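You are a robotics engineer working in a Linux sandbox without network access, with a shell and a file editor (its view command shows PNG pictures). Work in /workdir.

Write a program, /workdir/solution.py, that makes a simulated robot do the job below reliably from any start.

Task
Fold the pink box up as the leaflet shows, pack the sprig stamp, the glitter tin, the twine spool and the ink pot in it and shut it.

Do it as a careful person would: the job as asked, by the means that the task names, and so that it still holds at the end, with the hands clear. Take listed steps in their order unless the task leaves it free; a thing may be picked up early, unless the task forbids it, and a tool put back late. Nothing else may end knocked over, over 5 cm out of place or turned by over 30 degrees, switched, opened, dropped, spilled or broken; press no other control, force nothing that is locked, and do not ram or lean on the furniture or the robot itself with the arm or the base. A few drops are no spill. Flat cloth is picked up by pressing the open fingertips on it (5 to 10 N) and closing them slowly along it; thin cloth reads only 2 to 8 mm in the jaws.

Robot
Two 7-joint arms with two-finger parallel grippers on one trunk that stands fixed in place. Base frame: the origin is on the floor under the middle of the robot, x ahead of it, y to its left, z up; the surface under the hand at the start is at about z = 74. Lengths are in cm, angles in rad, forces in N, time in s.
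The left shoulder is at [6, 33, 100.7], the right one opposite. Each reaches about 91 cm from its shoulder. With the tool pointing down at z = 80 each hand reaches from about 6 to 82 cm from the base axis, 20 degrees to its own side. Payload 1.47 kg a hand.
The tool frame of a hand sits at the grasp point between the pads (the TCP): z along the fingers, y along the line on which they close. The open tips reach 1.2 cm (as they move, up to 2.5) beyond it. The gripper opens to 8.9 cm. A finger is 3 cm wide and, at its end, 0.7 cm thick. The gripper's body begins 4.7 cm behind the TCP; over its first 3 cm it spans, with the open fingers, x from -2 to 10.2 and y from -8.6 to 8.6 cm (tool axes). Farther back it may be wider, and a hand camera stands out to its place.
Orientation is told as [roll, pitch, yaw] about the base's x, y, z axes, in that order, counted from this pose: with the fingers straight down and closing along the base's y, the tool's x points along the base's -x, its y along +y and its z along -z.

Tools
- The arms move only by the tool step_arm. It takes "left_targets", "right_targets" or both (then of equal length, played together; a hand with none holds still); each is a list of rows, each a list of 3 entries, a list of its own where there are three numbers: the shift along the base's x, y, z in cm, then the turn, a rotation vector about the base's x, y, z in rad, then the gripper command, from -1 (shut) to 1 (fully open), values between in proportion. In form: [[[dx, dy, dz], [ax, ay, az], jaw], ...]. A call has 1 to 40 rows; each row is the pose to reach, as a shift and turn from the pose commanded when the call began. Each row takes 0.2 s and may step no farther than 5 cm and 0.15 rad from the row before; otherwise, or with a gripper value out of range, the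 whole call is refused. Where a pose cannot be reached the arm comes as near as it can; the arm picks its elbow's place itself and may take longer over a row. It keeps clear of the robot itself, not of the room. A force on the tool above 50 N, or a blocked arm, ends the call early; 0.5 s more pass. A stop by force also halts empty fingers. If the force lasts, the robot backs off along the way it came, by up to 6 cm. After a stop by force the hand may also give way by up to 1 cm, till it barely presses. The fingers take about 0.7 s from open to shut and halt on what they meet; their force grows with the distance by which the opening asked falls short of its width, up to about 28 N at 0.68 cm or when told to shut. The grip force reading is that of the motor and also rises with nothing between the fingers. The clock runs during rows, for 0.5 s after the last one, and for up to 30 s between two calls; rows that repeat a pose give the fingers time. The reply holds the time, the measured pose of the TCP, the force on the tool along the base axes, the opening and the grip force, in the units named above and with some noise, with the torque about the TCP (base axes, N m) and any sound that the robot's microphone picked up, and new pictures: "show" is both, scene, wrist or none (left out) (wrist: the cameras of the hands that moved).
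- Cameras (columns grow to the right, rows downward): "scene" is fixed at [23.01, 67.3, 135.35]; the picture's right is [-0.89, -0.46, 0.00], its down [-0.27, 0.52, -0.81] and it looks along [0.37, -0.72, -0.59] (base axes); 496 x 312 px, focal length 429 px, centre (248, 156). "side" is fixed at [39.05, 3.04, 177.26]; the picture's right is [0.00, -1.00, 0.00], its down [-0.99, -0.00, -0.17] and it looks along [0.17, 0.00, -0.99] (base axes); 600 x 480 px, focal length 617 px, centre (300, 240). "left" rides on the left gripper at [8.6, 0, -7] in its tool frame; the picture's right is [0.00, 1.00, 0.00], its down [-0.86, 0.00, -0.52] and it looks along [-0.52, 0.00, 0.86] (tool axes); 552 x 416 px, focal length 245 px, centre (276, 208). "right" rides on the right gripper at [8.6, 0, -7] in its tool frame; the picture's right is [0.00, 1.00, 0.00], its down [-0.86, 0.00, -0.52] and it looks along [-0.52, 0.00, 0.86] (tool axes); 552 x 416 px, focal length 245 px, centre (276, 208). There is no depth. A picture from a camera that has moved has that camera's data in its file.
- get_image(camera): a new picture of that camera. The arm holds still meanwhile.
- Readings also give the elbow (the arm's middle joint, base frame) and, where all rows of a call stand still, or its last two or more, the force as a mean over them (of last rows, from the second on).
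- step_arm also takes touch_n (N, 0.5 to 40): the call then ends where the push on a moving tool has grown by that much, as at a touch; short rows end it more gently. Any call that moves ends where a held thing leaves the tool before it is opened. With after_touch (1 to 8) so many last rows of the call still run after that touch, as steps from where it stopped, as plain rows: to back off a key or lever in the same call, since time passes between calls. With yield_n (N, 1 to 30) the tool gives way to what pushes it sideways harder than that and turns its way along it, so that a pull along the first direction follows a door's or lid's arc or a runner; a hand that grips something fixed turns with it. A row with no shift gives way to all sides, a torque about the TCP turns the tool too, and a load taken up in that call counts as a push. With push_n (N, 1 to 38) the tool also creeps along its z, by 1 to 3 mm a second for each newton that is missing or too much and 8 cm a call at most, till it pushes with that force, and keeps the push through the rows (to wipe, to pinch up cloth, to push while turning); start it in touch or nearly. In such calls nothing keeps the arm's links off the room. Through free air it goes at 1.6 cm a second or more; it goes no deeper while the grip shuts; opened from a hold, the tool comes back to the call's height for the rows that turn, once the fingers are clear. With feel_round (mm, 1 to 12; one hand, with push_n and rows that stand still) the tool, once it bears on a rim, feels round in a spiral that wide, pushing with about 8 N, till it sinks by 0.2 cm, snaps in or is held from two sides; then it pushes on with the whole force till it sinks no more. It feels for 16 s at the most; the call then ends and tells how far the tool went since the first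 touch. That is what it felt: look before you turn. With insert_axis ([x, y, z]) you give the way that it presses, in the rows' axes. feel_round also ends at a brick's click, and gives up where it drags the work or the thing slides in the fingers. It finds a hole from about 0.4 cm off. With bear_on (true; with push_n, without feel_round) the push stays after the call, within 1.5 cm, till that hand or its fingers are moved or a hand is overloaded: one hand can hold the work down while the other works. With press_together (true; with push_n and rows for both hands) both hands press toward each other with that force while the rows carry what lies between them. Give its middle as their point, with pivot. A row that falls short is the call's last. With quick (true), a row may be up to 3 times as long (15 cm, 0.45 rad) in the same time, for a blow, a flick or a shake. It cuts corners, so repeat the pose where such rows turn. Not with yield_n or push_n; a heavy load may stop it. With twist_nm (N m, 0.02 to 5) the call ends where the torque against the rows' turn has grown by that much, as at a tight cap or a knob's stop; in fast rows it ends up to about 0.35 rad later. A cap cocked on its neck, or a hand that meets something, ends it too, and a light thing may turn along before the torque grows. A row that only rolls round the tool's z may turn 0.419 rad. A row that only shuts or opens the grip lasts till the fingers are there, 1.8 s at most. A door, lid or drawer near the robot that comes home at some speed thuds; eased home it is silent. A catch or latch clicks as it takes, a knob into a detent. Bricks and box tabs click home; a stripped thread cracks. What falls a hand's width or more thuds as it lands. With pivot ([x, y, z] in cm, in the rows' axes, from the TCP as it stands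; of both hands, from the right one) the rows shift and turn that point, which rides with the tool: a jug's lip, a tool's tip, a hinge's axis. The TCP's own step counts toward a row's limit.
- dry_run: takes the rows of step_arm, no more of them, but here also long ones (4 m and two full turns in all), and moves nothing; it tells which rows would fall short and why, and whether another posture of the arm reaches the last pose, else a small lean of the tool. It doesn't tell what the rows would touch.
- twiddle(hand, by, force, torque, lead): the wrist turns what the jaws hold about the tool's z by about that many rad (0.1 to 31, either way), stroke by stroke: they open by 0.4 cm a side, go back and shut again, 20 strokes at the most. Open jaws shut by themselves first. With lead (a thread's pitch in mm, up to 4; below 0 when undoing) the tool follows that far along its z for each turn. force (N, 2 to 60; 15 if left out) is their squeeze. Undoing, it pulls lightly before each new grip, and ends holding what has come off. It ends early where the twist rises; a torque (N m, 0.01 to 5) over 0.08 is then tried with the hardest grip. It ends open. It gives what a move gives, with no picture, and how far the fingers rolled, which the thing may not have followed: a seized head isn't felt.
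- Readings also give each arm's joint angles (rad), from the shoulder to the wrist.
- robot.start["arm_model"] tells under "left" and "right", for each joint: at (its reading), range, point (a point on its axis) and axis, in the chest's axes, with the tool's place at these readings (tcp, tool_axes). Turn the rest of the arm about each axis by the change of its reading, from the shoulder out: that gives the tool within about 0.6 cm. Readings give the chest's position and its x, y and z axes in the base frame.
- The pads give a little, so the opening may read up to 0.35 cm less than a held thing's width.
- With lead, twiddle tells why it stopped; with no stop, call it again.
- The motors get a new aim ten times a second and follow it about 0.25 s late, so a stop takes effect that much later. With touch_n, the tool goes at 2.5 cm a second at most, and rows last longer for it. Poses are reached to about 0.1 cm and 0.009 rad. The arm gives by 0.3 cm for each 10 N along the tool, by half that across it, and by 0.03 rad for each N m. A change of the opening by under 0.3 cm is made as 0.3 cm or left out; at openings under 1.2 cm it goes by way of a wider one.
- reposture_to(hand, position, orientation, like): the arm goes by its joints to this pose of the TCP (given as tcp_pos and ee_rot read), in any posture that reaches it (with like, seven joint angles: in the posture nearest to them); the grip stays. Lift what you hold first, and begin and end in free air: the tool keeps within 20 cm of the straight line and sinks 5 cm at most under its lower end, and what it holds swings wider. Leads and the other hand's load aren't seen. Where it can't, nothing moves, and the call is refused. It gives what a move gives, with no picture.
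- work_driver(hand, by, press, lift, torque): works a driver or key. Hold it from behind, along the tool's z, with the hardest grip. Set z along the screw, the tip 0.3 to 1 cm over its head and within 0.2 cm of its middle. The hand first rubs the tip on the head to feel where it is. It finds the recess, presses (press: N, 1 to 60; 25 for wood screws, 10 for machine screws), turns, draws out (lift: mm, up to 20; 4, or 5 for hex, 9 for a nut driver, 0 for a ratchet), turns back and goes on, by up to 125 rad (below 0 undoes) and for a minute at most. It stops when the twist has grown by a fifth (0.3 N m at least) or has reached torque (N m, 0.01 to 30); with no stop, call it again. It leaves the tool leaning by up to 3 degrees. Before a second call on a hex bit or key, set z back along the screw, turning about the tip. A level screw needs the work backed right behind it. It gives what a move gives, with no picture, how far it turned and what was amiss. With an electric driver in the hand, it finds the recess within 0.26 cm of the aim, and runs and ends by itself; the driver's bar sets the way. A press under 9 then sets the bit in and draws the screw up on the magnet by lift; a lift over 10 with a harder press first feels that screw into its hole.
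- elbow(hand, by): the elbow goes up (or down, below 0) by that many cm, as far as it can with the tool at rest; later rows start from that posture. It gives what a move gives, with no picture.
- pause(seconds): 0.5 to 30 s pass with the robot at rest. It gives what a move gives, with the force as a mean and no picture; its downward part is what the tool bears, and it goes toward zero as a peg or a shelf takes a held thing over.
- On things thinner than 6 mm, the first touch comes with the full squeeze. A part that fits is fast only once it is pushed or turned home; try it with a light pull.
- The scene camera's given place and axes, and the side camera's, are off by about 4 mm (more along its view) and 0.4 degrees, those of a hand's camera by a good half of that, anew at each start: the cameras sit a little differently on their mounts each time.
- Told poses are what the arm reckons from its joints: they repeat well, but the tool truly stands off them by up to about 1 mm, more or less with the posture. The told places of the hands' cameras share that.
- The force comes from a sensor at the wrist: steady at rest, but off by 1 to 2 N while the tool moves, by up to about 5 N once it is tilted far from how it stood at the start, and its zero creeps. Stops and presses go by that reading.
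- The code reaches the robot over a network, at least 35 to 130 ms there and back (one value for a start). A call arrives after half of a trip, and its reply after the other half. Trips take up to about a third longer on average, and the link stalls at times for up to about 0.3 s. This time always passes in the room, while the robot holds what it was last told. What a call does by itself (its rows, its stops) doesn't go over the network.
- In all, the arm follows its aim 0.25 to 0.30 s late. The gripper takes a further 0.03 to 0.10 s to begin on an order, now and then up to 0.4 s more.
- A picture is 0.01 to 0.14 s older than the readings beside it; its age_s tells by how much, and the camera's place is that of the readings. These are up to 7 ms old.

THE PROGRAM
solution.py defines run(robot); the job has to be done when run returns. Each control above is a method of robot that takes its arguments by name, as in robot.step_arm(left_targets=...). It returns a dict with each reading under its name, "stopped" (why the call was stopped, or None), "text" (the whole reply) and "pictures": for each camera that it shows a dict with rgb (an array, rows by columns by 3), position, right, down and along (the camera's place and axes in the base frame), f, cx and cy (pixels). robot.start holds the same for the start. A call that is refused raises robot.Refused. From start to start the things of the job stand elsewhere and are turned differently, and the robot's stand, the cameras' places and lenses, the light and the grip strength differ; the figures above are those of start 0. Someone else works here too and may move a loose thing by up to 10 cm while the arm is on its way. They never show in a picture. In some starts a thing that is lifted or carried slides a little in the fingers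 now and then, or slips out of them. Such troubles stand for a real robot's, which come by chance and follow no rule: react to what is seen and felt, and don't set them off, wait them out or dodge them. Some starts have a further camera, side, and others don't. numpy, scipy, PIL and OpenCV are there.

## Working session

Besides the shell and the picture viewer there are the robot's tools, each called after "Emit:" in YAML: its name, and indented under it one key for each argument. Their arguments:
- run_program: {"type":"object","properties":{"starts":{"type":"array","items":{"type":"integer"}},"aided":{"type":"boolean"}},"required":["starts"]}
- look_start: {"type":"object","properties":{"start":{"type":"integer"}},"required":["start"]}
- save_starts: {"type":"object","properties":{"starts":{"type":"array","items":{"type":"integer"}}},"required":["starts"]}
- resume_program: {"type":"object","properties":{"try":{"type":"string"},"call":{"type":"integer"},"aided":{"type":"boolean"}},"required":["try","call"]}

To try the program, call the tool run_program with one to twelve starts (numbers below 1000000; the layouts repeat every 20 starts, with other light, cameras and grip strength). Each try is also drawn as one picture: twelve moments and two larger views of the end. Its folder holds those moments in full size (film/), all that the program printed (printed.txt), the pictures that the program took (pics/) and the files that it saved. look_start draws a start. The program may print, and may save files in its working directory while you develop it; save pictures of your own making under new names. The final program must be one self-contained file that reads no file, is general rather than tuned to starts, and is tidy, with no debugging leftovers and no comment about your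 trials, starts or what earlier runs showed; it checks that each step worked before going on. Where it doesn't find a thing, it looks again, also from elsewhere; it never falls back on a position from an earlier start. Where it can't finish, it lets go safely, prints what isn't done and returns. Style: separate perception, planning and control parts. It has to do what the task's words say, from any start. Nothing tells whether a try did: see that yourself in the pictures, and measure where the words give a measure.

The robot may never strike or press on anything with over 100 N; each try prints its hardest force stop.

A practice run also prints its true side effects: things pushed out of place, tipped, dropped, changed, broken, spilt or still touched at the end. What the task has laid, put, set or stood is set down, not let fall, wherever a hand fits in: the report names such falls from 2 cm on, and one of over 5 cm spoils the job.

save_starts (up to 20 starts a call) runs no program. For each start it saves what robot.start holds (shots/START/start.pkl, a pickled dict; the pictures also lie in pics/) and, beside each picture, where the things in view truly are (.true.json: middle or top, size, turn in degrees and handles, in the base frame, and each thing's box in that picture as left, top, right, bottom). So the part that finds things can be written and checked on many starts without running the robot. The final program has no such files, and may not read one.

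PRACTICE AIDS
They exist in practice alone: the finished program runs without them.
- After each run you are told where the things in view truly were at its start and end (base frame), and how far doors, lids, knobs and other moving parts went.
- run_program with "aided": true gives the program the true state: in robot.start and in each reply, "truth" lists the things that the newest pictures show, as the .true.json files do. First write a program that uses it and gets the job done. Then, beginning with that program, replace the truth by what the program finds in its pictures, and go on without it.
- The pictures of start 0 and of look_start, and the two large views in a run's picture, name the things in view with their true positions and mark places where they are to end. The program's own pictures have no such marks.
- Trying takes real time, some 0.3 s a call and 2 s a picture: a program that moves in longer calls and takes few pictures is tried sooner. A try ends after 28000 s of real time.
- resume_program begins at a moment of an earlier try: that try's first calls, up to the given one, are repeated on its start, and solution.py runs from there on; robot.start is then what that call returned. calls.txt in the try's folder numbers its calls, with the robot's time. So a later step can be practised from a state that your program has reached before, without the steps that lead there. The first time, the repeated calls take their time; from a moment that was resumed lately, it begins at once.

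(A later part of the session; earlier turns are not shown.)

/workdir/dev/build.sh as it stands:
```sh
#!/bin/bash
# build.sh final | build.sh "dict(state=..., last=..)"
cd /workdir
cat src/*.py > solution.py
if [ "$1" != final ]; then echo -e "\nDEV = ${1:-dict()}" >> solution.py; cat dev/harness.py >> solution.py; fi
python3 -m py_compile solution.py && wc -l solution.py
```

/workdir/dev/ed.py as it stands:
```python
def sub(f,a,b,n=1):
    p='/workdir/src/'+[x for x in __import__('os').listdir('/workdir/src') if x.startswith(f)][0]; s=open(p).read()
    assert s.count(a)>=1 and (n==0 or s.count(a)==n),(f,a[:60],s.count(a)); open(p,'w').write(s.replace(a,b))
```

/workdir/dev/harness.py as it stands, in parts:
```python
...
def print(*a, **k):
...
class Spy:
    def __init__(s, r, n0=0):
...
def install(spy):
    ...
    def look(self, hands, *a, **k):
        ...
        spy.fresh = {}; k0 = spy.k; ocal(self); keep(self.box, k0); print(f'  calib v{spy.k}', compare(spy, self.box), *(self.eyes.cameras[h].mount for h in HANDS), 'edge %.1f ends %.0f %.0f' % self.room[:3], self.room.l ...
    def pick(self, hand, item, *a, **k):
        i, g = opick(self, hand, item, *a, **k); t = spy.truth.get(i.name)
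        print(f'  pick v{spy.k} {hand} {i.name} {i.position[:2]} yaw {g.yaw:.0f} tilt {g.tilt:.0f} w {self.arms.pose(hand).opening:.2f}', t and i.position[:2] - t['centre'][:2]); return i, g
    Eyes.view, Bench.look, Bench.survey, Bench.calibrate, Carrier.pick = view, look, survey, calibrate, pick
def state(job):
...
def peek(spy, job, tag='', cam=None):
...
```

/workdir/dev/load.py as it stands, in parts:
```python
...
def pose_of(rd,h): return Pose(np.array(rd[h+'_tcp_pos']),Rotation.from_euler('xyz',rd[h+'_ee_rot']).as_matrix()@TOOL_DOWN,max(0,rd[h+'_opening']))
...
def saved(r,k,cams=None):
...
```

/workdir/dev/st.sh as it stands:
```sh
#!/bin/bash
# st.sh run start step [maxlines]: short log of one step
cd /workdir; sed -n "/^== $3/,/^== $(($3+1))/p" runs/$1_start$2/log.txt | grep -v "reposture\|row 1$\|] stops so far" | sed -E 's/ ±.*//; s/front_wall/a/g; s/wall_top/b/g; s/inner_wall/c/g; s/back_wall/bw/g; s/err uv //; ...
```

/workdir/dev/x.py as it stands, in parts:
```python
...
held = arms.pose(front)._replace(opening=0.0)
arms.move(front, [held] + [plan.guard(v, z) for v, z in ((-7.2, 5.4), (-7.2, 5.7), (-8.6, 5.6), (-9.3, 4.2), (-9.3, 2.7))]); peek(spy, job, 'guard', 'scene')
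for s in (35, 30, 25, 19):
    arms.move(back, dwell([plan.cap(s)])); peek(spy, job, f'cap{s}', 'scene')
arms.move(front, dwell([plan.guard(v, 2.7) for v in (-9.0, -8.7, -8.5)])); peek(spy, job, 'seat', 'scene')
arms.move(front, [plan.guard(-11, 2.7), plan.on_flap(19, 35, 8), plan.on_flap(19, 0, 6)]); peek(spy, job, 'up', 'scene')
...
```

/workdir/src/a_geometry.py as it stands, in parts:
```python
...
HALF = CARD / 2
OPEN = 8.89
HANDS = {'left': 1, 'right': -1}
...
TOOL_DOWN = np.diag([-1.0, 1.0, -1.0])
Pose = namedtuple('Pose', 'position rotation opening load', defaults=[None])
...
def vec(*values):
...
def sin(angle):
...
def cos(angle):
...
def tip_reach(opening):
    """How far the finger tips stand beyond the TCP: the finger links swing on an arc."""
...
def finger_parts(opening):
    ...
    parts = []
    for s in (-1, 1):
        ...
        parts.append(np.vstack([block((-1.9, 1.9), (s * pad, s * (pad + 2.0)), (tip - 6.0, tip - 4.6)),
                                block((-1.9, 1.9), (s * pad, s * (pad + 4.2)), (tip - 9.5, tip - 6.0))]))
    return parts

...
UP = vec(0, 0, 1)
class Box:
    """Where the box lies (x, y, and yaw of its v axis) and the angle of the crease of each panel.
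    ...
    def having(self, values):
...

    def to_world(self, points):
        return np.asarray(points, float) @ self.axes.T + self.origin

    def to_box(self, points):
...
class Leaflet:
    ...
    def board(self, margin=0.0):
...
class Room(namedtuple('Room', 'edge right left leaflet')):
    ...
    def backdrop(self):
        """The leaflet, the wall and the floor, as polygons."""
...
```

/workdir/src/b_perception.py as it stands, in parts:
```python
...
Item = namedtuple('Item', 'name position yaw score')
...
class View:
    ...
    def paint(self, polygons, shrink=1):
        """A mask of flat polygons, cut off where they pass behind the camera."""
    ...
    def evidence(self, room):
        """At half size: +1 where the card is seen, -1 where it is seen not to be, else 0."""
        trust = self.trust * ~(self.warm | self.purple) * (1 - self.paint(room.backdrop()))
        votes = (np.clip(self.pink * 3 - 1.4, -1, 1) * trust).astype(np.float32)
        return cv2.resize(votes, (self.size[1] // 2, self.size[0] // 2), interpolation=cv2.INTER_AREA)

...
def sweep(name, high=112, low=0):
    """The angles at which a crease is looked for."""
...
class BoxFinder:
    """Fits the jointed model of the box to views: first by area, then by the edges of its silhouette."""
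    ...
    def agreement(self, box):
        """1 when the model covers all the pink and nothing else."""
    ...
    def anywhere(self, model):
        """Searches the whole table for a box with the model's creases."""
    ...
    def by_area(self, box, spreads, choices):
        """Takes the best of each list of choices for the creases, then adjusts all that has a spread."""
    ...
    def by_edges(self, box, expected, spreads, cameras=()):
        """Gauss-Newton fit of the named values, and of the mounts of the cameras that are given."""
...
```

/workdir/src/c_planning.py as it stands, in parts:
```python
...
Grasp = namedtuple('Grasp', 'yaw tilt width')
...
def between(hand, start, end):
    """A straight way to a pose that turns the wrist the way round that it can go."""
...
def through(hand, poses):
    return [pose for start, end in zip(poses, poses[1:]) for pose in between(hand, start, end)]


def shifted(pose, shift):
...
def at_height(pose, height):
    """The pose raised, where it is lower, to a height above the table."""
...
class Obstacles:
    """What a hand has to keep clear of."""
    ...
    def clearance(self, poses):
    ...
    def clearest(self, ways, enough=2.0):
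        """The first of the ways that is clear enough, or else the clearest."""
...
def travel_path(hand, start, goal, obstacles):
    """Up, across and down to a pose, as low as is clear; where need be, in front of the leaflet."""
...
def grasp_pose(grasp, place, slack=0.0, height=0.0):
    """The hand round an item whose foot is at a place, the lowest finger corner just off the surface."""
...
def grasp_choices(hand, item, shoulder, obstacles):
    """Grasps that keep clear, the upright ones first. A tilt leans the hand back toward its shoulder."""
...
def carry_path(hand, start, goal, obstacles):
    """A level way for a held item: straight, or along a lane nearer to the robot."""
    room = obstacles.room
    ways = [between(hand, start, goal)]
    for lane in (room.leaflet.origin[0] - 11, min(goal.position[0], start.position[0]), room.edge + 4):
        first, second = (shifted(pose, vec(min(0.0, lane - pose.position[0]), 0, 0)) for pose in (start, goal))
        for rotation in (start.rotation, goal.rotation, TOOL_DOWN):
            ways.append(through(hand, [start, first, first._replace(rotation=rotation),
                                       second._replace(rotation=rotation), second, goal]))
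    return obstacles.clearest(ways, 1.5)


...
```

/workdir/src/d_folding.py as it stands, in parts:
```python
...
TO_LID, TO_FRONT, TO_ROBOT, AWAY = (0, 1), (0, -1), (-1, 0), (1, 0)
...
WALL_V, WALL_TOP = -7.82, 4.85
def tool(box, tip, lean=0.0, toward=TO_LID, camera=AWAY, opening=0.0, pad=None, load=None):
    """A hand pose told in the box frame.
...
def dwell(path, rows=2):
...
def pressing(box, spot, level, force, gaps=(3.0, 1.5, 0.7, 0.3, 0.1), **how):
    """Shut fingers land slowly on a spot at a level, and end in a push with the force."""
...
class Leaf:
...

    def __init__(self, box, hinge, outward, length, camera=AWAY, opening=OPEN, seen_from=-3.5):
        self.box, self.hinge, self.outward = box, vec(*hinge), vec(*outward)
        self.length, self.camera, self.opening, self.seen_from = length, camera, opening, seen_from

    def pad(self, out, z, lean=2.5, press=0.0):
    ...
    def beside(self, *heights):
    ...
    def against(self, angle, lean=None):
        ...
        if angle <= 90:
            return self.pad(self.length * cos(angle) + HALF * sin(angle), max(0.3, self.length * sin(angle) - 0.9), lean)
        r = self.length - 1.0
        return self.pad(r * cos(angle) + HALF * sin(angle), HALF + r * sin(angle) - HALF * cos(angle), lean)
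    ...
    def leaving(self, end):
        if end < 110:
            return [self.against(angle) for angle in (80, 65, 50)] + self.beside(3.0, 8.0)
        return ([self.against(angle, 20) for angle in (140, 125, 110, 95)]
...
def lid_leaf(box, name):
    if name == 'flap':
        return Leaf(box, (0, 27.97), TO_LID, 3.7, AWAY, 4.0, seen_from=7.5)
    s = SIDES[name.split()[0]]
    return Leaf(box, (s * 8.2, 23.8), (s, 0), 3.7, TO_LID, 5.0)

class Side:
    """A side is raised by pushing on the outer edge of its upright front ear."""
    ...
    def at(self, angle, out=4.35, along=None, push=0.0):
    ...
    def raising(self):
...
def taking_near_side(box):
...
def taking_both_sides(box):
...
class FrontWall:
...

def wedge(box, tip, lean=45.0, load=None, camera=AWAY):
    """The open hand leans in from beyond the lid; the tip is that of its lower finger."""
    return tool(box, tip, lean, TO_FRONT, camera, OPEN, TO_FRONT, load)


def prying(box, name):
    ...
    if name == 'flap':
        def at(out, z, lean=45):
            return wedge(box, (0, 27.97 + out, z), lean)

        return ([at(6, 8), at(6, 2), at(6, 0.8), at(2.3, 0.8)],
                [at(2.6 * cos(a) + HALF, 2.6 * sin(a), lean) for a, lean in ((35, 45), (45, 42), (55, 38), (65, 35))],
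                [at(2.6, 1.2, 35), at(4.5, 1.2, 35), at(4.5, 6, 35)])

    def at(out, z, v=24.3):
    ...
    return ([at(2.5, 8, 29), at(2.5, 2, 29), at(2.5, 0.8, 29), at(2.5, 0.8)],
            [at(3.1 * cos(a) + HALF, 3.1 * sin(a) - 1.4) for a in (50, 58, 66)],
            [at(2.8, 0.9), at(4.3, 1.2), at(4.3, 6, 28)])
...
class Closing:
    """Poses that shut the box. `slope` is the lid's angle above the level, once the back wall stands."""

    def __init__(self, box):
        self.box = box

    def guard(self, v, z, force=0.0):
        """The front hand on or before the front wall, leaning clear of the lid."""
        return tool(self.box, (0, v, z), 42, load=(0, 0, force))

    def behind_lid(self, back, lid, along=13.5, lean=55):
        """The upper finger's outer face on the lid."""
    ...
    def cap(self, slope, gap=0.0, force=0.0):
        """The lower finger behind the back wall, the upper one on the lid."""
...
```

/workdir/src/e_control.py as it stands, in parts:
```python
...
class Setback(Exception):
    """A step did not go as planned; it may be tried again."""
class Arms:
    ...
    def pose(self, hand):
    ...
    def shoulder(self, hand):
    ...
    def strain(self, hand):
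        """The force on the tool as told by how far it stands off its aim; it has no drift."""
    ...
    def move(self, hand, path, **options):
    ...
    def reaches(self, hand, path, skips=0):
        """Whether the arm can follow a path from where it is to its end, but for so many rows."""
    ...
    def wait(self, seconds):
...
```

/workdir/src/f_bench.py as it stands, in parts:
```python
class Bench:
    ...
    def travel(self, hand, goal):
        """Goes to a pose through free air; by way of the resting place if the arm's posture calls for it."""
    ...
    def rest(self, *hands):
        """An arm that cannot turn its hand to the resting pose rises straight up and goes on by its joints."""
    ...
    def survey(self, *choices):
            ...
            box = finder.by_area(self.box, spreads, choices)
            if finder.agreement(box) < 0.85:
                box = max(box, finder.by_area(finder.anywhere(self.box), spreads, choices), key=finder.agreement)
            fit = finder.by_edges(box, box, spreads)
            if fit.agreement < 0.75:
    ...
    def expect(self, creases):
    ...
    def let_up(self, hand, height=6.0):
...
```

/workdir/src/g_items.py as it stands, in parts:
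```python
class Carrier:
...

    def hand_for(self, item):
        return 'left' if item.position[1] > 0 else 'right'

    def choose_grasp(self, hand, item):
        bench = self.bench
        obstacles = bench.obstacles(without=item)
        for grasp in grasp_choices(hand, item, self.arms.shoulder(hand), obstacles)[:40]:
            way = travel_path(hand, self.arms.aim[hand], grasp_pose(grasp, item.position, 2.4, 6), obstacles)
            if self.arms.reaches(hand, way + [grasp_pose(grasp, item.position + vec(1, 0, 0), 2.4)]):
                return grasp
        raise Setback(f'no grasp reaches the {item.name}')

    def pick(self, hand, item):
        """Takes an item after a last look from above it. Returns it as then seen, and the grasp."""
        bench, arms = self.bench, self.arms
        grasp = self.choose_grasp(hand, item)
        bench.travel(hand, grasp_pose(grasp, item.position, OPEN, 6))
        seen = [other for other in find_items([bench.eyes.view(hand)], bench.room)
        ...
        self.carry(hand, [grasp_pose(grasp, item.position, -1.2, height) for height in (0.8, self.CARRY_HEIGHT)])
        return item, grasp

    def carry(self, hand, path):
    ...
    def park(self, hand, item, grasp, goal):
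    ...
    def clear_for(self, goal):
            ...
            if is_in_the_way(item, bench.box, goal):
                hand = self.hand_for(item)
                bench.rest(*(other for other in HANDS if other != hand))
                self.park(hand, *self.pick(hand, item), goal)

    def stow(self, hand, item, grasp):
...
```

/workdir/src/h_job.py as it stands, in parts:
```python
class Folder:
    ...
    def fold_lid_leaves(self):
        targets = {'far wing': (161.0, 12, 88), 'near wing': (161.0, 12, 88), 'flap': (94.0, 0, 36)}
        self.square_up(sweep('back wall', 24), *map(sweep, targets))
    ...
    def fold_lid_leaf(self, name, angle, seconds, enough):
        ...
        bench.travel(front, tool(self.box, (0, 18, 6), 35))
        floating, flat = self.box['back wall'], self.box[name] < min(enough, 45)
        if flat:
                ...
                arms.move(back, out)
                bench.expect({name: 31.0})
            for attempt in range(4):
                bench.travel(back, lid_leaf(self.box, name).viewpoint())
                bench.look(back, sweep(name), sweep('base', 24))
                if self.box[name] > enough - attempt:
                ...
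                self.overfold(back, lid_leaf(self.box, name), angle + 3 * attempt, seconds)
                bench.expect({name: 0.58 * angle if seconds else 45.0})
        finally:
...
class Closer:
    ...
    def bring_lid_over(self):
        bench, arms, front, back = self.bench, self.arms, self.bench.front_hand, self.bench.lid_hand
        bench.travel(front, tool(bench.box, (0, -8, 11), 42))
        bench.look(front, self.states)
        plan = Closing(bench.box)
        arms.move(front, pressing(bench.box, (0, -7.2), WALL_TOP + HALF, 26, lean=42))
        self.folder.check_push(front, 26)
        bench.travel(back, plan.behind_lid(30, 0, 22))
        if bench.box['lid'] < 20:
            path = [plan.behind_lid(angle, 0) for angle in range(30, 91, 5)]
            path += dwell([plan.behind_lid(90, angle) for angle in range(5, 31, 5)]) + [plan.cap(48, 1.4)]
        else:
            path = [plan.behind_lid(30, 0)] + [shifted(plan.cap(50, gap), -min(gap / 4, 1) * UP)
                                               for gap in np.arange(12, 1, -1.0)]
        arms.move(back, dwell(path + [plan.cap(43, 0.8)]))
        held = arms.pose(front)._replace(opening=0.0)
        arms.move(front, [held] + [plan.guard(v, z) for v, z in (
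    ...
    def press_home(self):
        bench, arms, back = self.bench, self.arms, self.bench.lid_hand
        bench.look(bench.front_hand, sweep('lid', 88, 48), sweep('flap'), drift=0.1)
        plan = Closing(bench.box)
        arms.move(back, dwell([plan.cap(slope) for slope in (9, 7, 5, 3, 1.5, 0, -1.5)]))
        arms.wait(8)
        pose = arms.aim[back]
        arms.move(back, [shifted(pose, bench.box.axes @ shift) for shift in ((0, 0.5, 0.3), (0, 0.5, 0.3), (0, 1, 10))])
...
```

View /workdir/v/m.png

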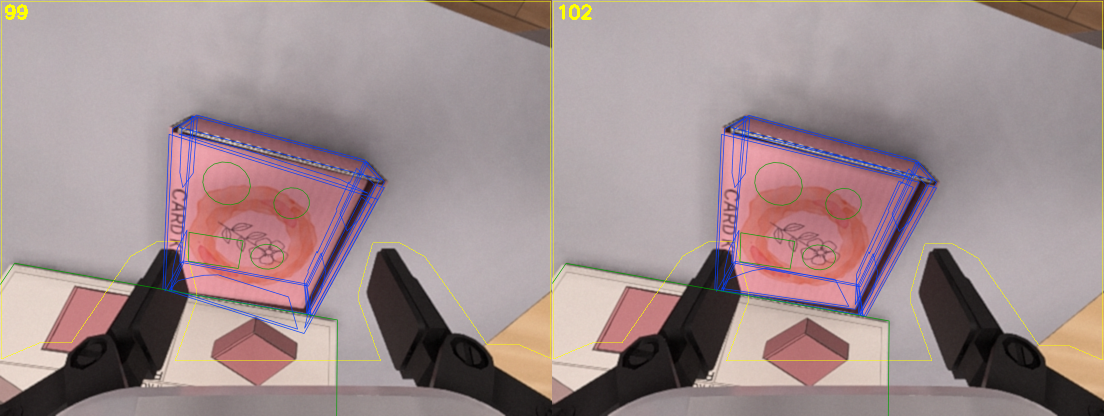

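```bash
cd /workdir; cat > /tmp/e4.py <<'E'
exec(open('/workdir/dev/ed.py').read())
sub('a', "(s * pad, s * (pad + 4.2)), (tip - 9.5, tip - 6.0))]))", "(s * pad, s * (0.77 * pad + 5.2)), (tip - 9.5, tip - 6.0))]))")
sub('a', '''    def to_world(self, points):
''', '''    def moved(self, u, v):
        x, y, _ = self.to_world((u, v, 0))
        return self.having({'x': x, 'y': y})

    def to_world(self, points):
''')
sub('b', '''        trust = self.trust * ~(self.warm | self.purple) * (1 - self.paint(room.backdrop()))
        votes = (np.clip(self.pink * 3 - 1.4, -1, 1) * trust).astype(np.float32)
''', '''        votes = np.clip(self.pink * 3 - 1.4, -1, 1) * self.trust * ~(self.warm | self.purple)
        on_leaflet = np.minimum(votes, 0) * self.paint([room.leaflet.board()])
        votes = np.where(self.paint(room.backdrop()), on_leaflet, votes).astype(np.float32)
''')
sub('f', '''            if finder.agreement(box) < 0.85:
                box = max(box, finder.by_area(finder.anywhere(self.box), spreads, choices), key=finder.agreement)
''', '''            if finder.agreement(box) < 0.93:
                guesses = [box.moved(0, -3), box.moved(0, 3), finder.anywhere(self.box)]
                box = max([box] + [finder.by_area(guess, spreads, choices) for guess in guesses], key=finder.agreement)
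''')
sub('d', '''    def __init__(self, box, hinge, outward, length, camera=AWAY, opening=OPEN, seen_from=-3.5):
        self.box, self.hinge, self.outward = box, vec(*hinge), vec(*outward)
        self.length, self.camera, self.opening, self.seen_from = length, camera, opening, seen_from
''', '''    def __init__(self, box, hinge, outward, length, camera=AWAY, opening=OPEN, seen_from=-3.5, overlap=0.9):
        self.box, self.hinge, self.outward, self.length = box, vec(*hinge), vec(*outward), length
        self.camera, self.opening, self.seen_from, self.overlap = camera, opening, seen_from, overlap
''')
sub('d', '''            return self.pad(self.length * cos(angle) + HALF * sin(angle), max(0.3, self.length * sin(angle) - 0.9), lean)
''', '''            z = max(0.3, self.length * sin(angle) - self.overlap)
            return self.pad(self.length * cos(angle) + HALF * sin(angle), z, lean)
''')
sub('d', '''        if end < 110:
            return [self.against(angle) for angle in (80, 65, 50)] + self.beside(3.0, 8.0)''', '''        if end < 130:
            return [self.against(angle) for angle in (95, 80, 65, 50)] + self.beside(3.0, 8.0)''')
sub('d', "AWAY, 4.0, seen_from=7.5)", "AWAY, 4.0, seen_from=7.5, overlap=1.5)")
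sub('d', "3.7, TO_LID, 5.0)", "3.7, TO_LID, 5.0, overlap=1.4)")
sub('d', '''def wedge(box, tip, lean=45.0, load=None, camera=AWAY):
    """The open hand leans in from beyond the lid; the tip is that of its lower finger."""
    return tool(box, tip, lean, TO_FRONT, camera, OPEN, TO_FRONT, load)
''', '''def wedge(box, tip, lean=45.0, load=None, camera=AWAY, opening=OPEN):
    """The open hand leans in from beyond the lid; the tip is that of its lower finger."""
    return tool(box, tip, lean, TO_FRONT, camera, opening, TO_FRONT, load)
''')
sub('d', '''        def at(out, z, lean=45):
            return wedge(box, (0, 27.97 + out, z), lean)

        return ([at(6, 8), at(6, 2), at(6, 0.8), at(2.3, 0.8)],
                [at(2.6 * cos(a) + HALF, 2.6 * sin(a), lean) for a, lean in ((35, 45), (45, 42), (55, 38), (65, 35))],
                [at(2.6, 1.2, 35), at(4.5, 1.2, 35), at(4.5, 6, 35)])
''', '''        def at(out, z, lean=45, opening=OPEN):
            return wedge(box, (0, 27.97 + out, z), lean, opening=opening)

        def arc(*angles):
            return [at(2.7 * cos(a) + HALF, 2.7 * sin(a), np.interp(a, (35, 65), (45, 35)),
                       np.interp(a, (55, 85), (OPEN, 5.5))) for a in angles]

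        return ([at(6, 8), at(6, 2), at(6, 0.8), at(2.3, 0.8)], arc(*range(35, 116, 8)),
                arc(95, 75, 55) + [at(2.8, 1.4, 35), at(4.5, 1.2, 35), at(4.5, 6, 35)])
''')
sub('d', "for a in (50, 58, 66)],", "for a in (50, 58, 66, 74, 82)],")
sub('d', '''    def guard(self, v, z, force=0.0):
        """The front hand on or before the front wall, leaning clear of the lid."""
        return tool(self.box, (0, v, z), 42, load=(0, 0, force))
''', '''    def guard(self, v, z):
        """The front hand on or before the front wall, leaning clear of the flap."""
        return tool(self.box, (0, v, z), self.GUARD_LEAN)

    def holding(self, force):
        return pressing(self.box, (0, -7.2), WALL_TOP + HALF, force, lean=self.GUARD_LEAN)

    def swinging(self):
        """The lid hand's way from behind the lid to where it caps the back wall.

        A lid whose crease is still stiff takes the back wall up with it; a creased one does not.
        """
        if self.box['lid'] < 20:
            path = [self.behind_lid(angle, 0) for angle in range(30, 91, 5)]
            path += dwell([self.behind_lid(90, angle) for angle in range(5, 31, 5)]) + [self.cap(48, 1.4)]
        else:
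            path = [self.behind_lid(30, 0)] + [shifted(self.cap(48), self.box.axes @ (0, gap, -min(gap / 4, 1)))
                                               for gap in np.arange(12, 1, -1.0)]
        return dwell(path + [self.cap(43, 0.8)])
''')
sub('d', '''above the level, once the back wall stands."""

''', '''above the level, once the back wall stands."""
    GUARD_LEAN = 52

''')
sub('h', "'flap': (94.0, 0, 36)}", "'flap': (114.0, 0, 47)}")
sub('h', "self.box[name] < min(enough, 45)", "self.box[name] < 47")
sub('h', "bench.expect({name: 31.0})", "bench.expect({name: 45.0})")
sub('h', "bench.expect({name: 0.58 * angle if seconds else 45.0})", "bench.expect({name: (0.58 if seconds else 0.48) * angle})")
sub('h', "bench.look(back, sweep(name), sweep('base', 24))", "bench.look(back, sweep(name), sweep('base', 24), drift=0.25)")
sub('h', '''        bench.travel(front, tool(bench.box, (0, -8, 11), 42))
        bench.look(front, self.states)
        plan = Closing(bench.box)
        arms.move(front, pressing(bench.box, (0, -7.2), WALL_TOP + HALF, 26, lean=42))
        self.folder.check_push(front, 26)
        bench.travel(back, plan.behind_lid(30, 0, 22))
        if bench.box['lid'] < 20:
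            path = [plan.behind_lid(angle, 0) for angle in range(30, 91, 5)]
            path += dwell([plan.behind_lid(90, angle) for angle in range(5, 31, 5)]) + [plan.cap(48, 1.4)]
        else:
            path = [plan.behind_lid(30, 0)] + [shifted(plan.cap(50, gap), -min(gap / 4, 1) * UP)
                                               for gap in np.arange(12, 1, -1.0)]
        arms.move(back, dwell(path + [plan.cap(43, 0.8)]))
''', '''        bench.travel(front, tool(bench.box, (0, -8, 11), 42))
        bench.look(front, self.states)
        plan = Closing(bench.box)
        arms.move(front, plan.holding(26))
        self.folder.check_push(front, 26)
        bench.travel(back, plan.behind_lid(30, 0, 22))
        arms.move(back, plan.swinging())
''')
sub('h', "(-7.2, 5.4), (-7.2, 5.7), (-8.6, 5.6), (-9.3, 4.2), (-9.3, 2.7))])", "(-7.2, 5.5), (-7.2, 5.8), (-8.6, 5.7), (-9.2, 4.2), (-9.2, 2.7))])")
sub('h', "for v in (-9.0, -8.7, -8.5)]", "for v in (-8.9, -8.6, -8.4)]")
sub('h', '''        bench.look(bench.front_hand, sweep('lid', 88, 48), sweep('flap'), drift=0.1)
        plan = Closing(bench.box)
''', '''        bench.look(bench.front_hand, sweep('lid', 88, 48), sweep('flap'), drift=0.1)
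        if bench.box['flap'] < 55:
            raise Setback('the flap has not gone in')
        plan = Closing(bench.box)
''')
sub('c', '''    """A level way for a held item: straight, or along a lane nearer to the robot."""
    room = obstacles.room
    ways = [between(hand, start, goal)]
    for lane in (room.leaflet.origin[0] - 11, min(goal.position[0], start.position[0]), room.edge + 4):
        first, second = (shifted(pose, vec(min(0.0, lane - pose.position[0]), 0, 0)) for pose in (start, goal))
        for rotation in (start.rotation, goal.rotation, TOOL_DOWN):
            ways.append(through(hand, [start, first, first._replace(rotation=rotation),
                                       second._replace(rotation=rotation), second, goal]))
    return obstacles.clearest(ways, 1.5)
''', '''    """A low way for a held item: straight, or out to the side and along a lane nearer to the robot.

    It leads over the top only where no low way is clear.
    """
    room, s = obstacles.room, HANDS[hand]
    ways = [between(hand, start, goal)]
    for out in (-99, 30, 35, 40):
        wide = shifted(start, vec(0, s * max(0.0, out - s * start.position[1]), 0))
        for lane in (room.leaflet.origin[0] - 11, min(goal.position[0], start.position[0]), room.edge + 4):
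            first, second = (shifted(pose, vec(min(0.0, lane - pose.position[0]), 0, 0)) for pose in (wide, goal))
            for rotation in (start.rotation, goal.rotation, TOOL_DOWN):
                ways.append(through(hand, [start, wide, first, first._replace(rotation=rotation),
                                           second._replace(rotation=rotation), second, goal]))
    at_ends = obstacles.clearance([start, goal]) - 0.2
    low = obstacles.clearest(ways, min(at_ends, 1.8))
    high = [through(hand, [start, at_height(start, z), at_height(goal, z), goal]) for z in (12, 20, 28)]
    return obstacles.clearest([low] + high, min(at_ends, 0.9))
''')
sub('c', '''    return [pose for start, end in zip(poses, poses[1:]) for pose in between(hand, start, end)]
''', '''    legs = [(start, end) for start, end in zip(poses, poses[1:])
            if not (np.allclose(start.position, end.position) and np.allclose(start.rotation, end.rotation))]
    return [pose for leg in legs for pose in between(hand, *leg)] or poses[-1:]
''')
sub('g', '''    def hand_for(self, item):
        return 'left' if item.position[1] > 0 else 'right'

    def choose_grasp(self, hand, item):
        bench = self.bench
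        obstacles = bench.obstacles(without=item)
        for grasp in grasp_choices(hand, item, self.arms.shoulder(hand), obstacles)[:40]:
            way = travel_path(hand, self.arms.aim[hand], grasp_pose(grasp, item.position, 2.4, 6), obstacles)
            if self.arms.reaches(hand, way + [grasp_pose(grasp, item.position + vec(1, 0, 0), 2.4)]):
                return grasp
        raise Setback(f'no grasp reaches the {item.name}')

    def pick(self, hand, item):
        """Takes an item after a last look from above it. Returns it as then seen, and the grasp."""
        bench, arms = self.bench, self.arms
        grasp = self.choose_grasp(hand, item)
''', '''    def choose_grasp(self, item):
        """A hand and a grasp that reach the item; the hand on its side is asked first."""
        bench = self.bench
        obstacles = bench.obstacles(without=item)
        for hand in sorted(HANDS, key=lambda each: -HANDS[each] * item.position[1]):
            bench.rest(*(other for other in HANDS if other != hand))
            for grasp in grasp_choices(hand, item, self.arms.shoulder(hand), obstacles)[:40]:
                way = travel_path(hand, self.arms.aim[hand], grasp_pose(grasp, item.position, 2.4, 6), obstacles)
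                if self.arms.reaches(hand, way + [grasp_pose(grasp, item.position + vec(1, 0, 0), 2.4)]):
                    return hand, grasp
        raise Setback(f'no grasp reaches the {item.name}')

    def pick(self, item):
        """Takes an item after a last look from above it. Returns the hand, the item as then seen, and the grasp."""
        bench, arms = self.bench, self.arms
        hand, grasp = self.choose_grasp(item)
''')
sub('g', "        return item, grasp\n", "        return hand, item, grasp\n")
sub('g', '''                hand = self.hand_for(item)
                bench.rest(*(other for other in HANDS if other != hand))
                self.park(hand, *self.pick(hand, item), goal)
''', '''                self.park(*self.pick(item), goal)
''')
sub('g', '''            hand = self.hand_for(item)
            item, grasp = self.pick(hand, item)
''', '''            hand, item, grasp = self.pick(item)
''')
p='/workdir/dev/harness.py'; s=open(p).read()
s=s.replace("def pick(self, hand, item, *a, **k):\n        i, g = opick(self, hand, item, *a, **k)","def pick(self, item):\n        hand, i, g = opick(self, item)").replace("; return i, g\n","; return hand, i, g\n"); open(p,'w').write(s)
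E
python3 /tmp/e4.py; cat > dev/t2.py <<'E'
exec(open('/workdir/dev/load.py').read())
S=saved('65:15',92); box=S['box']; ob=Obstacles(S['room'],box,[Item(*i) for i in S['items']]); start=Pose(*S['aim']['left'])
g=Grasp(box['yaw'],0,4.3); goal=grasp_pose(g,box.to_world((-16,0,0)),-1.2,2.9)
t=time.time(); w=carry_path('left',start,goal,ob); print(time.time()-t,ob.clearance(w),len(w),[tuple(p.position.round()) for p in w[::4]])
for k in (99,102):
    S=saved('65:6',k); b=S['box']; f=BoxFinder([S['view']],S['room']); ch=[sweep('lid',96,64),sweep('back wall',96,72),sweep('flap')]; cr=['lid','back wall','flap']
    sp={'x':.5,'y':.5,'yaw':1.5,**dict.fromkeys(cr,10.)}; r=f.by_area(b,sp,ch); fit=f.by_edges(r,b.having({n:r[n] for n in cr}),sp); print([round(r[n]) for n in cr],[round(fit.box[n]) for n in cr],fit.agreement)
E
python3 dev/t2.py | sed 's/np.float64//g'; dev/st.sh 065 3 2 30 | tail -19;  dev/st.sh 065 4 2 14 | tail -7; dev/st.sh 065 4 5 30 | grep -B3 -A4 '!!'
```

```text
0.37512683868408203 2.7893476767000234 44 [((65.0), (27.0), (80.0)), ((56.0), (30.0), (80.0)), ((43.0), (30.0), (80.0)), ((30.0), (30.0), (80.0)), ((30.0), (30.0), (80.0)), ((30.0), (27.0), (80.0)), ((30.0), (13.0), (80.0)), ((30.0), (-0.0), (80.0)), ((30.0), (-7.0), (80.0)), ((30.0), (-7.0), (80.0)), ((30.0), (-7.0), (80.0))]
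[93, 87, 85] [95, 87, 85] 0.9800989258110595
[94, 87, 85] [95, 87, 85] 0.9819901940394867
v38 c223 F ag 0.99 [ 0.08 -0.17] yaw -0.6 a=27/25 b=9/11 c=2/1 Fside=54/52 Nside=56/51
v39 c226 F ag 1.00 [-0.01 -0.16] yaw -0.8 Nside=50/51
v40 c235 L ag 1.00 [ 0.2 -0.02] yaw -0.7 Fside=53/52 Nside=91/91
v41 c240 F ag 1.00 [ 0.18 -0.12] yaw -0.8 Fside=55/52
v42 c246 F ag 0.99 [ 0.07 -0.16] yaw -0.8 a=27/25 b=8/11 c=1/1 Fside=88/92 Nside=92/92
v43 c252 F ag 0.98 [ 0.1 -0.22] yaw -0.7 a=52/50 b=43/58 c=47/34 Fside=89/92 Nside=92/92
!!: the fingers did not close on the front wall
== 2 (call 260, t 562)
 survey v45 box [54.6 -4.5] 92.0 [-0.04 -0. ] yaw -0.0 a=45/49 b=38/49 c=50/43 Fside=50/? Nside=55/55 Nbe=91/85
v46 c264 L ag 0.97 [ 0.04 -0.14] yaw -0.3 c=50/43 Fbe=89/80 Nbe=91/85
v47 c267 F ag 0.99 [ 0.03 -0.1 ] yaw -0.1 a=49/49 b=40/49 c=51/43 Fside=56/55 Fbe=89/80 Nside=57/55 Nbe=91/85
v48 c270 F ag 0.99 [-0.03 -0.01] yaw -0.1 b=40/49 c=51/43 Fbe=89/80 Nside=54/55 Nbe=91/85
v49 c279 L ag 0.99 [ 0.11 -0.04] yaw -0.1 a=49/33 b=40/70 c=51/62 Fside=54/53 Ffe=89/99 Fbe=89/80 Nside=85/84 Nfe=91/111 Nbe=91/85
v50 c284 F ag 0.99 [ 0.61 -0.24] yaw 0.2 a=49/39 b=40/58 Fside=65/53 Fbe=89/80 Nside=85/92
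 [287] stopped in row 5 (right hand): the held thing left the tool
v51 c291 F ag 0.98 [-0.07 -0.26] yaw -0.1 a=44/41 b=50/58 c=54/48 Fside=93/92 Fbe=89/78 Nside=93/92 Nbe=91/84
 [303] heard: click, click
v52 c316 F ag 0.99 [-0.11 -0.07] yaw -0.1 a=92/89 b=90/93 c=90/86 Fside=89/90 Fbe=89/76 Nside=92/90 Nbe=91/83
== 3 (call 317, t 670)
v33 c186 F ag 0.99 [0.07 0.04] yaw -0.1 a=26/24 b=10/14 c=2/1 Fside=53/51 Nside=53/51
v34 c189 F ag 1.00 [ 0.05 -0.01] yaw 0.3 Nside=49/51
v35 c198 L ag 1.00 [-0.17 -0.03] yaw -0.3 Fside=51/51 Nside=92/92
v36 c203 F ag 1.00 [-0.05 0.01] yaw -0.9 Fside=50/51
v37 c209 F ag 0.99 [-0.04 0.15] yaw -0.6 a=26/24 b=8/14 c=4/1 Fside=25/? Nside=92/92
!!: a side has got away
== 2 (call 215, t 434)
v81 c417 L ag 0.96 [ 0.26 -0.03] yaw -0.9 bw=43/?
v82 c419 L ag 0.96 [ 0.27 -0.03] yaw -1.0 
 survey v84 box [50.4 5.8] 269.0 [0.11 0.01] yaw -1.0 bw=43/? pot[55. 9.]e0.4/0.92 sta[ 51. -44.]e0.1/0.88 spo[ 62. -38.]e0.1/0.88 tin[47. 3.]e0.1/0.8
!!: the fingers did not close on the twine spool
== 5 (call 440, t 888)
 survey v87 box [50.4 5.8] 268.9 [0.13 0.03] yaw -1.1 bw=43/? pot[55. 9.]e0.4/0.91 sta[ 51. -44.]e0.1/0.88 tin[47. 3.]e0.5/0.87 spo[ 63. -45.]e0.1/0.8
 pick v88 right sprig stamp [ 51.36 -43.75] yaw 335 tilt 0 w 4.00 [-0.04 0.15]
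v89 c450 F ag 0.99 [-0.11 0.01] yaw -0.7 bw=44/?
```

```bash
cd /workdir; cat > dev/x.py <<'E'
side = Side(bench.box, 'far'); path = side.raising()
for i in range(0, len(path), 2):
    arms.move(F, path[i:i + 2]); peek(spy, job, f'r{i}', 'scene' if 'side' not in spy.start['pictures'] else 'side')
arms.move(L, taking_both_sides(bench.box)); peek(spy, job, 'both')
bench.let_up(F); peek(spy, job, 'off')
E
dev/build.sh "dict(state='/workdir/runs/065_start4/v036.pkl', snippet='/workdir/dev/x.py', loud=True, show=('side','far front','far back'))"
```

```text
2208 solution.py
```

Emit:
resume_program:
  try: "065_start4"
  call: 203
  aided: true

```text
start 4: the program ran to its end; ended at 420 s after 16 calls; force stops 0; side effects: kit box right back ear is still touched; picture: runs/067_start4/film.png
truly, at the start (base frame, cm): pink box middle [46.2, 12.5, 74.1], turned 180.0 degrees; sprig stamp middle [50.7, -25.9, 75.1], turned -114.0 degrees; pink box inside top [46.2, 12.3, 74.3], turned 180.0 degrees; glitter tin middle [54.2, 34.6, 75.0], turned 50.0 degrees; twine spool middle [60.2, -28.7, 75.0], turned -69.0 degrees; ink pot middle [51.9, 42.0, 75.0], turned 142.0 degrees; pink box inner wall middle [46.3, 28.0, 74.1], turned to 0.0 degrees (shut 90.0, open 0.0); pink box wall top middle [46.3, 25.5, 74.1], turned to -0.0 degrees (shut 90.0, open 0.0); pink box front wall middle [46.3, 22.9, 74.1], turned to -0.0 degrees (shut 90.0, open 0.0); pink box right lid wing middle [36.1, -8.1, 74.1], turned to 0.0 degrees (shut 90.0, open 0.0); pink box lid middle [46.1, -7.8, 74.1], turned to 0.0 degrees (shut 90.0, open 0.0); pink box right front ear middle [35.4, 23.2, 74.1], turned to -0.0 degrees (shut 90.0, open 0.0); pink box left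 front ear middle [57.2, 23.1, 74.1], turned to -0.0 degrees (shut 90.0, open 0.0); pink box lid flap middle [46.0, -17.3, 74.1], turned to 0.0 degrees (shut 90.0, open 0.0); pink box right back ear middle [35.2, 2.2, 74.1], turned to 0.0 degrees (shut 90.0, open 0.0); pink box back wall middle [46.1, 2.1, 74.1], turned to -0.0 degrees (shut 90.0, open 0.0)
truly, at the end (base frame, cm): pink box middle [49.6, 6.5, 74.1], turned -174.0 degrees; sprig stamp middle [51.4, -43.9, 75.1], turned -115.0 degrees; pink box inside top [49.6, 6.3, 74.3], turned -174.0 degrees; glitter tin middle [54.2, 34.6, 75.0], turned 50.0 degrees; twine spool middle [61.7, -38.2, 75.0], turned -69.0 degrees; ink pot middle [51.9, 42.0, 75.0], turned 142.0 degrees; pink box right back ear middle [44.4, -1.8, 76.3], turned to 91.3 degrees (shut 90.0, open 0.0); pink box back wall middle [50.6, -3.9, 74.1], turned to 0.1 degrees (shut 90.0, open 0.0); pink box right side middle [41.0, 5.6, 76.4], turned to 92.1 degrees (shut 90.0, open 0.0); pink box inner wall middle [48.1, 20.9, 77.8], turned to 1.3 degrees (shut 90.0, open 0.0); pink box right front ear middle [43.1, 13.7, 76.3], turned to 90.0 degrees (shut 90.0, open 0.0); pink box wall top middle [48.3, 19.0, 76.2], turned to 13.8 degrees (shut 90.0, open 0.0); pink box left back ear middle [58.4, -0.4, 77.5], turned to 90.5 degrees (shut 90.0, open 0.0); pink box front wall middle [48.5, 16.7, 75.1], turned to 24.4 degrees (shut 90.0, open 0.0); pink box left front ear middle [56.6, 15.1, 77.7], turned to 89.3 degrees (shut 90.0, open 0.0); pink box lid middle [51.6, -13.7, 74.2], turned to -0.1 degrees (shut 90.0, open 0.0)
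truly, parts that move: pink box inner wall turns from 90 (shut) to 0 (open) degrees: 0 at the start, -1.4 to 13.8 on the way, 1.3 at the end; pink box wall top turns from 90 (shut) to 0 (open) degrees: -0 at the start, -0 to 31.1 on the way, 13.8 at the end; pink box front wall turns from 90 (shut) to 0 (open) degrees: -0 at the start, -0 to 49.2 on the way, 24.4 at the end; pink box right lid wing turns from 90 (shut) to 0 (open) degrees: 0 at the start, 0 to 0 on the way, 0 at the end; pink box lid turns from 90 (shut) to 0 (open) degrees: 0 at the start, -0.1 to 0 on the way, -0.1 at the end; pink box right front ear turns from 90 (shut) to 0 (open) degrees: -0 at the start, -0 to 149.7 on the way, 90 at the end; pink box left front ear turns from 90 (shut) to 0 (open) degrees: -0 at the start, -0 to 149.8 on the way, 89.3 at the end; pink box lid flap turns from 90 (shut) to 0 (open) degrees: 0 at the start, 0 to 0 on the way, 0 at the end
r0 F [ 4.5  -7.9   7.76] w8.89 f[ 1. -1. -0.] L [-1.58  7.9   4.28] w8.80 f[-3. -0. 10.] Fside=51 Ffe=88 Fbe=91 Nside=92 [ 0.05 -0.01]
r2 F [ 3.29 -7.86  6.39] w8.89 f[ 1. -0. -0.] L [-1.58  7.9   4.28] w8.80 f[-3. -0. 11.] Fside=51 Ffe=88 Fbe=91 Nside=92 [ 0.05 -0.01]
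r4 F [ 2.23 -7.83  6.16] w8.89 f[ 1. -0.  1.] L [-1.58  7.9   4.28] w8.80 f[-3. -0. 10.] Fside=54 Ffe=89 Fbe=91 Nside=92 [ 0.05 -0.01]
r6 F [ 0.26 -7.88  5.09] w8.89 f[ 0. -0.  3.] L [-1.58  7.9   4.28] w8.80 f[-3. -1. 10.] Fside=75 Ffe=88 Fbe=91 Nside=92 [ 0.05 -0.01]
r8 F [-0.45 -7.88  4.36] w8.89 f[ 1. -1.  4.] L [-1.58  7.9   4.28] w8.80 f[-3. -0. 10.] Fside=85 Ffe=88 Fbe=91 Nside=92 [ 0.05 -0.01]
r10 F [-0.45 -7.88  4.36] w8.89 f[ 1. -1.  5.] L [-1.58  7.9   4.28] w8.80 f[-3. -0. 10.] Fside=85 Ffe=88 Fbe=91 Nside=92 [ 0.05 -0.01]
both F [-0.5  -7.88  4.34] w8.89 f[ 1. -1.  4.] L [-0.72  7.63  3.24] w8.77 f[-10.   2.  26.] Fside=84 Ffe=94 Fbe=90 Nside=92 [ 0.86 -0.28]
off F [-0.51 -7.93 10.27] w8.89 f[ 0. -0. -0.] L [-0.64  7.69  2.97] w8.64 f[-8.  1. 22.] Ffe=89 Fbe=90 Nside=92 [ 1.26 -0.27]
```

```bash
cd /workdir; cat > dev/t3.py <<'E'
exec(open('/workdir/dev/load.py').read())
import re,os
for d in sorted(glob.glob('/workdir/runs/06[25]_start*')):
    for line in open(d+'/log.txt'):
        m=re.match(r'  look v(\d+) \S+ L .*Fside=.*Nside=\S+.* ±\d+ ±\d+',line)
        if not m: continue
        k=int(m.group(1)); out=[]
        if not os.path.exists(f'{d}/v{k+2:03d}.pkl'): continue
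        V=[pickle.load(open(f'{d}/v{j:03d}.pkl','rb')) for j in (k-1,k,k+1,k+2)]; b=Box(*pickle.load(open(f'{d}/f{k:03d}.pkl','rb'))); L=V[1]['name']
        for v in V:
            t=v['truth'].get('pink box'); out.append(b.to_box(t['centre'])[:2].round(1) if t else None)
        p=pose_of(V[2]['rd'],L); print(d[-11:],*out,'L',b.to_box(p.position+p.rotation[:,2]*tip_reach(p.opening)).round(1),(np.array(V[2]['rd'][L+'_wrist_force'])@b.axes).round(0))
E
python3 dev/t3.py
```

```text
062_start12 [-0.1  0.1] [-0.1  0.1] [-0.1  0.1] [-0.1  0.1] L [-0.3  7.7  4.5] [-4.  1. 16.]
062_start15 [0.2 0. ] [0.3 0. ] [ 1.  -0.3] [ 1.7 -0.5] L [-0.4  7.7  4.3] [-4.  0. 10.]
062_start15 [ 0.3 -0.1] [0.3 0. ] [ 0.4 -0.1] [ 0.4 -0.1] L [-0.3  7.8  4.3] [-2.  0. 11.]
062_start16 [-0.2 -0. ] [-0.2 -0. ] [-0.2 -0. ] [-0.1 -0. ] L [-0.3  7.8  4.5] [-2.  1. 13.]
062_start18 [ 0.1 -0. ] [ 0.1 -0. ] [ 0.1 -0. ] [ 0.2 -0. ] L [-0.3  7.8  4.4] [-3.  1. 13.]
/062_start3 [-0.1  0. ] [-0.1  0. ] [-0.1 -0.1] [-0.1 -0.1] L [-0.3  7.8  4.5] [-2.  0. 14.]
/062_start7 [0.2 0. ] [0.2 0. ] [ 0.3 -0.1] [ 0.3 -0.1] L [-0.3  7.8  4.3] [-2.  0. 12.]
/062_start8 [0.2 0.1] [0.2 0.1] [ 0.2 -0. ] [ 0.3 -0. ] L [-0.3  7.8  4.3] [-2.  1. 11.]
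065_start10 [0.1 0.1] [0.1 0.1] [0.1 0.1] [0.1 0.1] L [-0.3  7.9  4.4] [-2.  1. 13.]
065_start11 [0.  0.2] [0.1 0.1] [0.1 0.1] [0.1 0.1] L [-0.3  7.8  4.5] [-3.  1. 14.]
065_start13 [-0. -0.] [-0. -0.] [ 0.1 -0.1] [ 0.1 -0.1] L [-0.3  7.8  4.5] [-2.  2. 14.]
065_start15 [ 0.1 -0.1] [ 0.1 -0.1] [ 0.2 -0.1] [ 0.2 -0.1] L [-0.4  7.8  4.3] [-3.  1. 13.]
/065_start2 [ 0.1 -0.2] [ 0.1 -0.2] [ 0.2 -0.2] [ 0.2 -0.3] L [-0.3  7.7  4.4] [-2.  1. 14.]
/065_start3 [-0.2  0. ] [-0.2  0. ] [-0.2  0. ] [-0.1  0. ] L [-0.3  7.7  4.5] [-4.  1. 16.]
/065_start3 [-0.4 -0. ] [-0.1  0. ] [-0.1  0. ] [-0.1  0. ] L [-0.2  7.8  4.1] [ 1. -1.  8.]
/065_start4 [0.1 0. ] [0.2 0. ] [ 0.9 -0.3] [ 2.1 -0.6] L [-0.4  7.7  4.3] [-4. -0. 11.]
/065_start4 [ 0.1 -0. ] [ 0.1 -0. ] [ 0.1 -0. ] [0.2 0. ] L [-0.3  7.8  4.4] [-2.  1. 13.]
/065_start5 [0.2 0.1] [0.2 0.1] [0.2 0.1] [0.2 0.1] L [-0.3  7.8  4.4] [-3.  2. 13.]
/065_start6 [-0.1  0. ] [-0.1  0. ] [-0.1  0. ] [-0.1  0. ] L [-0.3  7.7  4.5] [-3.  1. 14.]
/065_start7 [ 0.2 -0. ] [ 0.2 -0. ] [ 0.2 -0. ] [ 0.2 -0. ] L [-0.3  7.8  4.4] [-3.  1. 13.]
```

```bash
cd /workdir; cat > dev/x.py <<'E'
path = taking_near_side(bench.box)
for a, b in ((0, 5), (5, 7), (7, 9), (9, 12)):
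    arms.move(L, path[a:b]); peek(spy, job, f'r{b}', L); print('    strain', (arms.strain(L) @ bench.box.axes).round(1), (arms.strain(F) @ bench.box.axes).round(1))
bench.let_up(F); peek(spy, job, 'off', L); print('    strain', (arms.strain(L) @ bench.box.axes).round(1))
arms.wait(2); peek(spy, job, 'wait', L)
arms.wait(2); peek(spy, job, 'wait', L); print('    strain', (arms.strain(L) @ bench.box.axes).round(1))
E
dev/build.sh "dict(state='/workdir/runs/065_start4/v035.pkl', snippet='/workdir/dev/x.py', loud=True, show=('near side','near back'))"
```

```text
2208 solution.py
```

Emit:
resume_program:
  try: "065_start4"
  call: 198
  aided: true

```text
start 4: the program ran to its end; ended at 415 s after 14 calls; force stops 0; side effects: kit box right back ear is still touched; picture: runs/068_start4/film.png
truly, at the start (base frame, cm): pink box middle [46.2, 12.5, 74.1], turned 180.0 degrees; sprig stamp middle [50.7, -25.9, 75.1], turned -114.0 degrees; pink box inside top [46.2, 12.3, 74.3], turned 180.0 degrees; glitter tin middle [54.2, 34.6, 75.0], turned 50.0 degrees; twine spool middle [60.2, -28.7, 75.0], turned -69.0 degrees; ink pot middle [51.9, 42.0, 75.0], turned 142.0 degrees; pink box inner wall middle [46.3, 28.0, 74.1], turned to 0.0 degrees (shut 90.0, open 0.0); pink box wall top middle [46.3, 25.5, 74.1], turned to -0.0 degrees (shut 90.0, open 0.0); pink box front wall middle [46.3, 22.9, 74.1], turned to -0.0 degrees (shut 90.0, open 0.0); pink box right lid wing middle [36.1, -8.1, 74.1], turned to 0.0 degrees (shut 90.0, open 0.0); pink box lid middle [46.1, -7.8, 74.1], turned to 0.0 degrees (shut 90.0, open 0.0); pink box right front ear middle [35.4, 23.2, 74.1], turned to -0.0 degrees (shut 90.0, open 0.0); pink box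 left front ear middle [57.2, 23.1, 74.1], turned to -0.0 degrees (shut 90.0, open 0.0); pink box lid flap middle [46.0, -17.3, 74.1], turned to 0.0 degrees (shut 90.0, open 0.0); pink box right back ear middle [35.2, 2.2, 74.1], turned to 0.0 degrees (shut 90.0, open 0.0); pink box back wall middle [46.1, 2.1, 74.1], turned to -0.0 degrees (shut 90.0, open 0.0)
truly, at the end (base frame, cm): pink box middle [48.4, 6.2, 74.1], turned -177.0 degrees; sprig stamp middle [51.4, -43.9, 75.1], turned -115.0 degrees; pink box inside top [48.4, 6.0, 74.3], turned -177.0 degrees; glitter tin middle [54.2, 34.6, 75.0], turned 50.0 degrees; twine spool middle [61.7, -38.2, 75.0], turned -69.0 degrees; ink pot middle [51.9, 42.0, 75.0], turned 142.0 degrees; pink box right back ear middle [42.7, -1.9, 76.3], turned to 90.3 degrees (shut 90.0, open 0.0); pink box back wall middle [48.8, -4.2, 74.1], turned to 0.0 degrees (shut 90.0, open 0.0); pink box inner wall middle [47.7, 20.7, 77.9], turned to 1.3 degrees (shut 90.0, open 0.0); pink box right front ear middle [42.3, 13.8, 76.3], turned to 90.0 degrees (shut 90.0, open 0.0); pink box left back ear middle [56.8, -1.2, 77.5], turned to 90.6 degrees (shut 90.0, open 0.0); pink box wall top middle [47.8, 18.7, 76.2], turned to 13.8 degrees (shut 90.0, open 0.0); pink box front wall middle [47.9, 16.4, 75.1], turned to 24.5 degrees (shut 90.0, open 0.0); pink box right side middle [39.8, 5.8, 76.4], turned to 92.0 degrees (shut 90.0, open 0.0); pink box left front ear middle [55.8, 14.5, 77.7], turned to 88.1 degrees (shut 90.0, open 0.0); pink box lid middle [49.3, -14.1, 74.2], turned to -0.0 degrees (shut 90.0, open 0.0)
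truly, parts that move: pink box inner wall turns from 90 (shut) to 0 (open) degrees: 0 at the start, -1.4 to 13.8 on the way, 1.3 at the end; pink box wall top turns from 90 (shut) to 0 (open) degrees: -0 at the start, -0 to 31.1 on the way, 13.8 at the end; pink box front wall turns from 90 (shut) to 0 (open) degrees: -0 at the start, -0 to 49.2 on the way, 24.5 at the end; pink box right lid wing turns from 90 (shut) to 0 (open) degrees: 0 at the start, 0 to 0 on the way, 0 at the end; pink box lid turns from 90 (shut) to 0 (open) degrees: 0 at the start, -0.1 to 0 on the way, -0 at the end; pink box right front ear turns from 90 (shut) to 0 (open) degrees: -0 at the start, -0 to 149.7 on the way, 90 at the end; pink box left front ear turns from 90 (shut) to 0 (open) degrees: -0 at the start, -0 to 149.8 on the way, 88.1 at the end; pink box lid flap turns from 90 (shut) to 0 (open) degrees: 0 at the start, 0 to 0 on the way, 0 at the end
r5 F [-0.79 -7.82  4.33] w8.89 f[ 0. -0.  4.] L [-0.34  7.66  5.16] w8.89 f[-3.  1.  7.] Nside=92 Nbe=92 [0.17 0.03]
    strain [-5.8  0.7  7. ] [ 2.1 -0.4  1.9]
r7 F [-0.77 -7.83  4.32] w8.89 f[ 1. -1.  4.] L [-0.5   7.62  4.86] w8.89 f[-4. -0. 10.] Nside=92 Nbe=92 [ 0.27 -0.07]
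    strain [-7.6  0.3 12. ] [ 2.6 -0.4  1.5]
r9 F [-0.76 -7.84  4.32] w8.89 f[ 1. -0.  3.] L [-0.52  7.66  4.56] w8.89 f[-3.  0. 11.] Nside=92 Nbe=90 [ 0.57 -0.27]
    strain [-7.4  0.6 14.5] [ 2.8 -0.4  1.4]
r12 F [-0.78 -7.83  4.29] w8.89 f[ 1. -1.  3.] L [-0.59  7.64  4.35] w8.83 f[-6.  2. 14.] Nside=92 Nbe=91 [ 0.57 -0.27]
    strain [-7.7  0.  13. ] [ 2.7 -0.3  0.9]
off F [-0.77 -7.89 10.22] w8.89 f[ 1. -0.  0.] L [-0.46  7.65  4.32] w8.80 f[-4. -0. 11.] Nside=92 Nbe=90 [ 0.77 -0.27]
    strain [-5.3 -0.7 11.5]
wait F [-0.74 -7.88 10.21] w8.89 f[ 1. -0.  0.] L [-0.45  7.66  4.31] w8.80 f[-3. -0. 11.] Nside=92 Nbe=90 [ 0.77 -0.27]
wait F [-0.74 -7.87 10.21] w8.89 f[ 1. -0. -0.] L [-0.44  7.67  4.31] w8.80 f[-4. -0. 11.] Nside=92 Nbe=90 [ 0.87 -0.27]
    strain [-5.1 -0.5 11.4]
```

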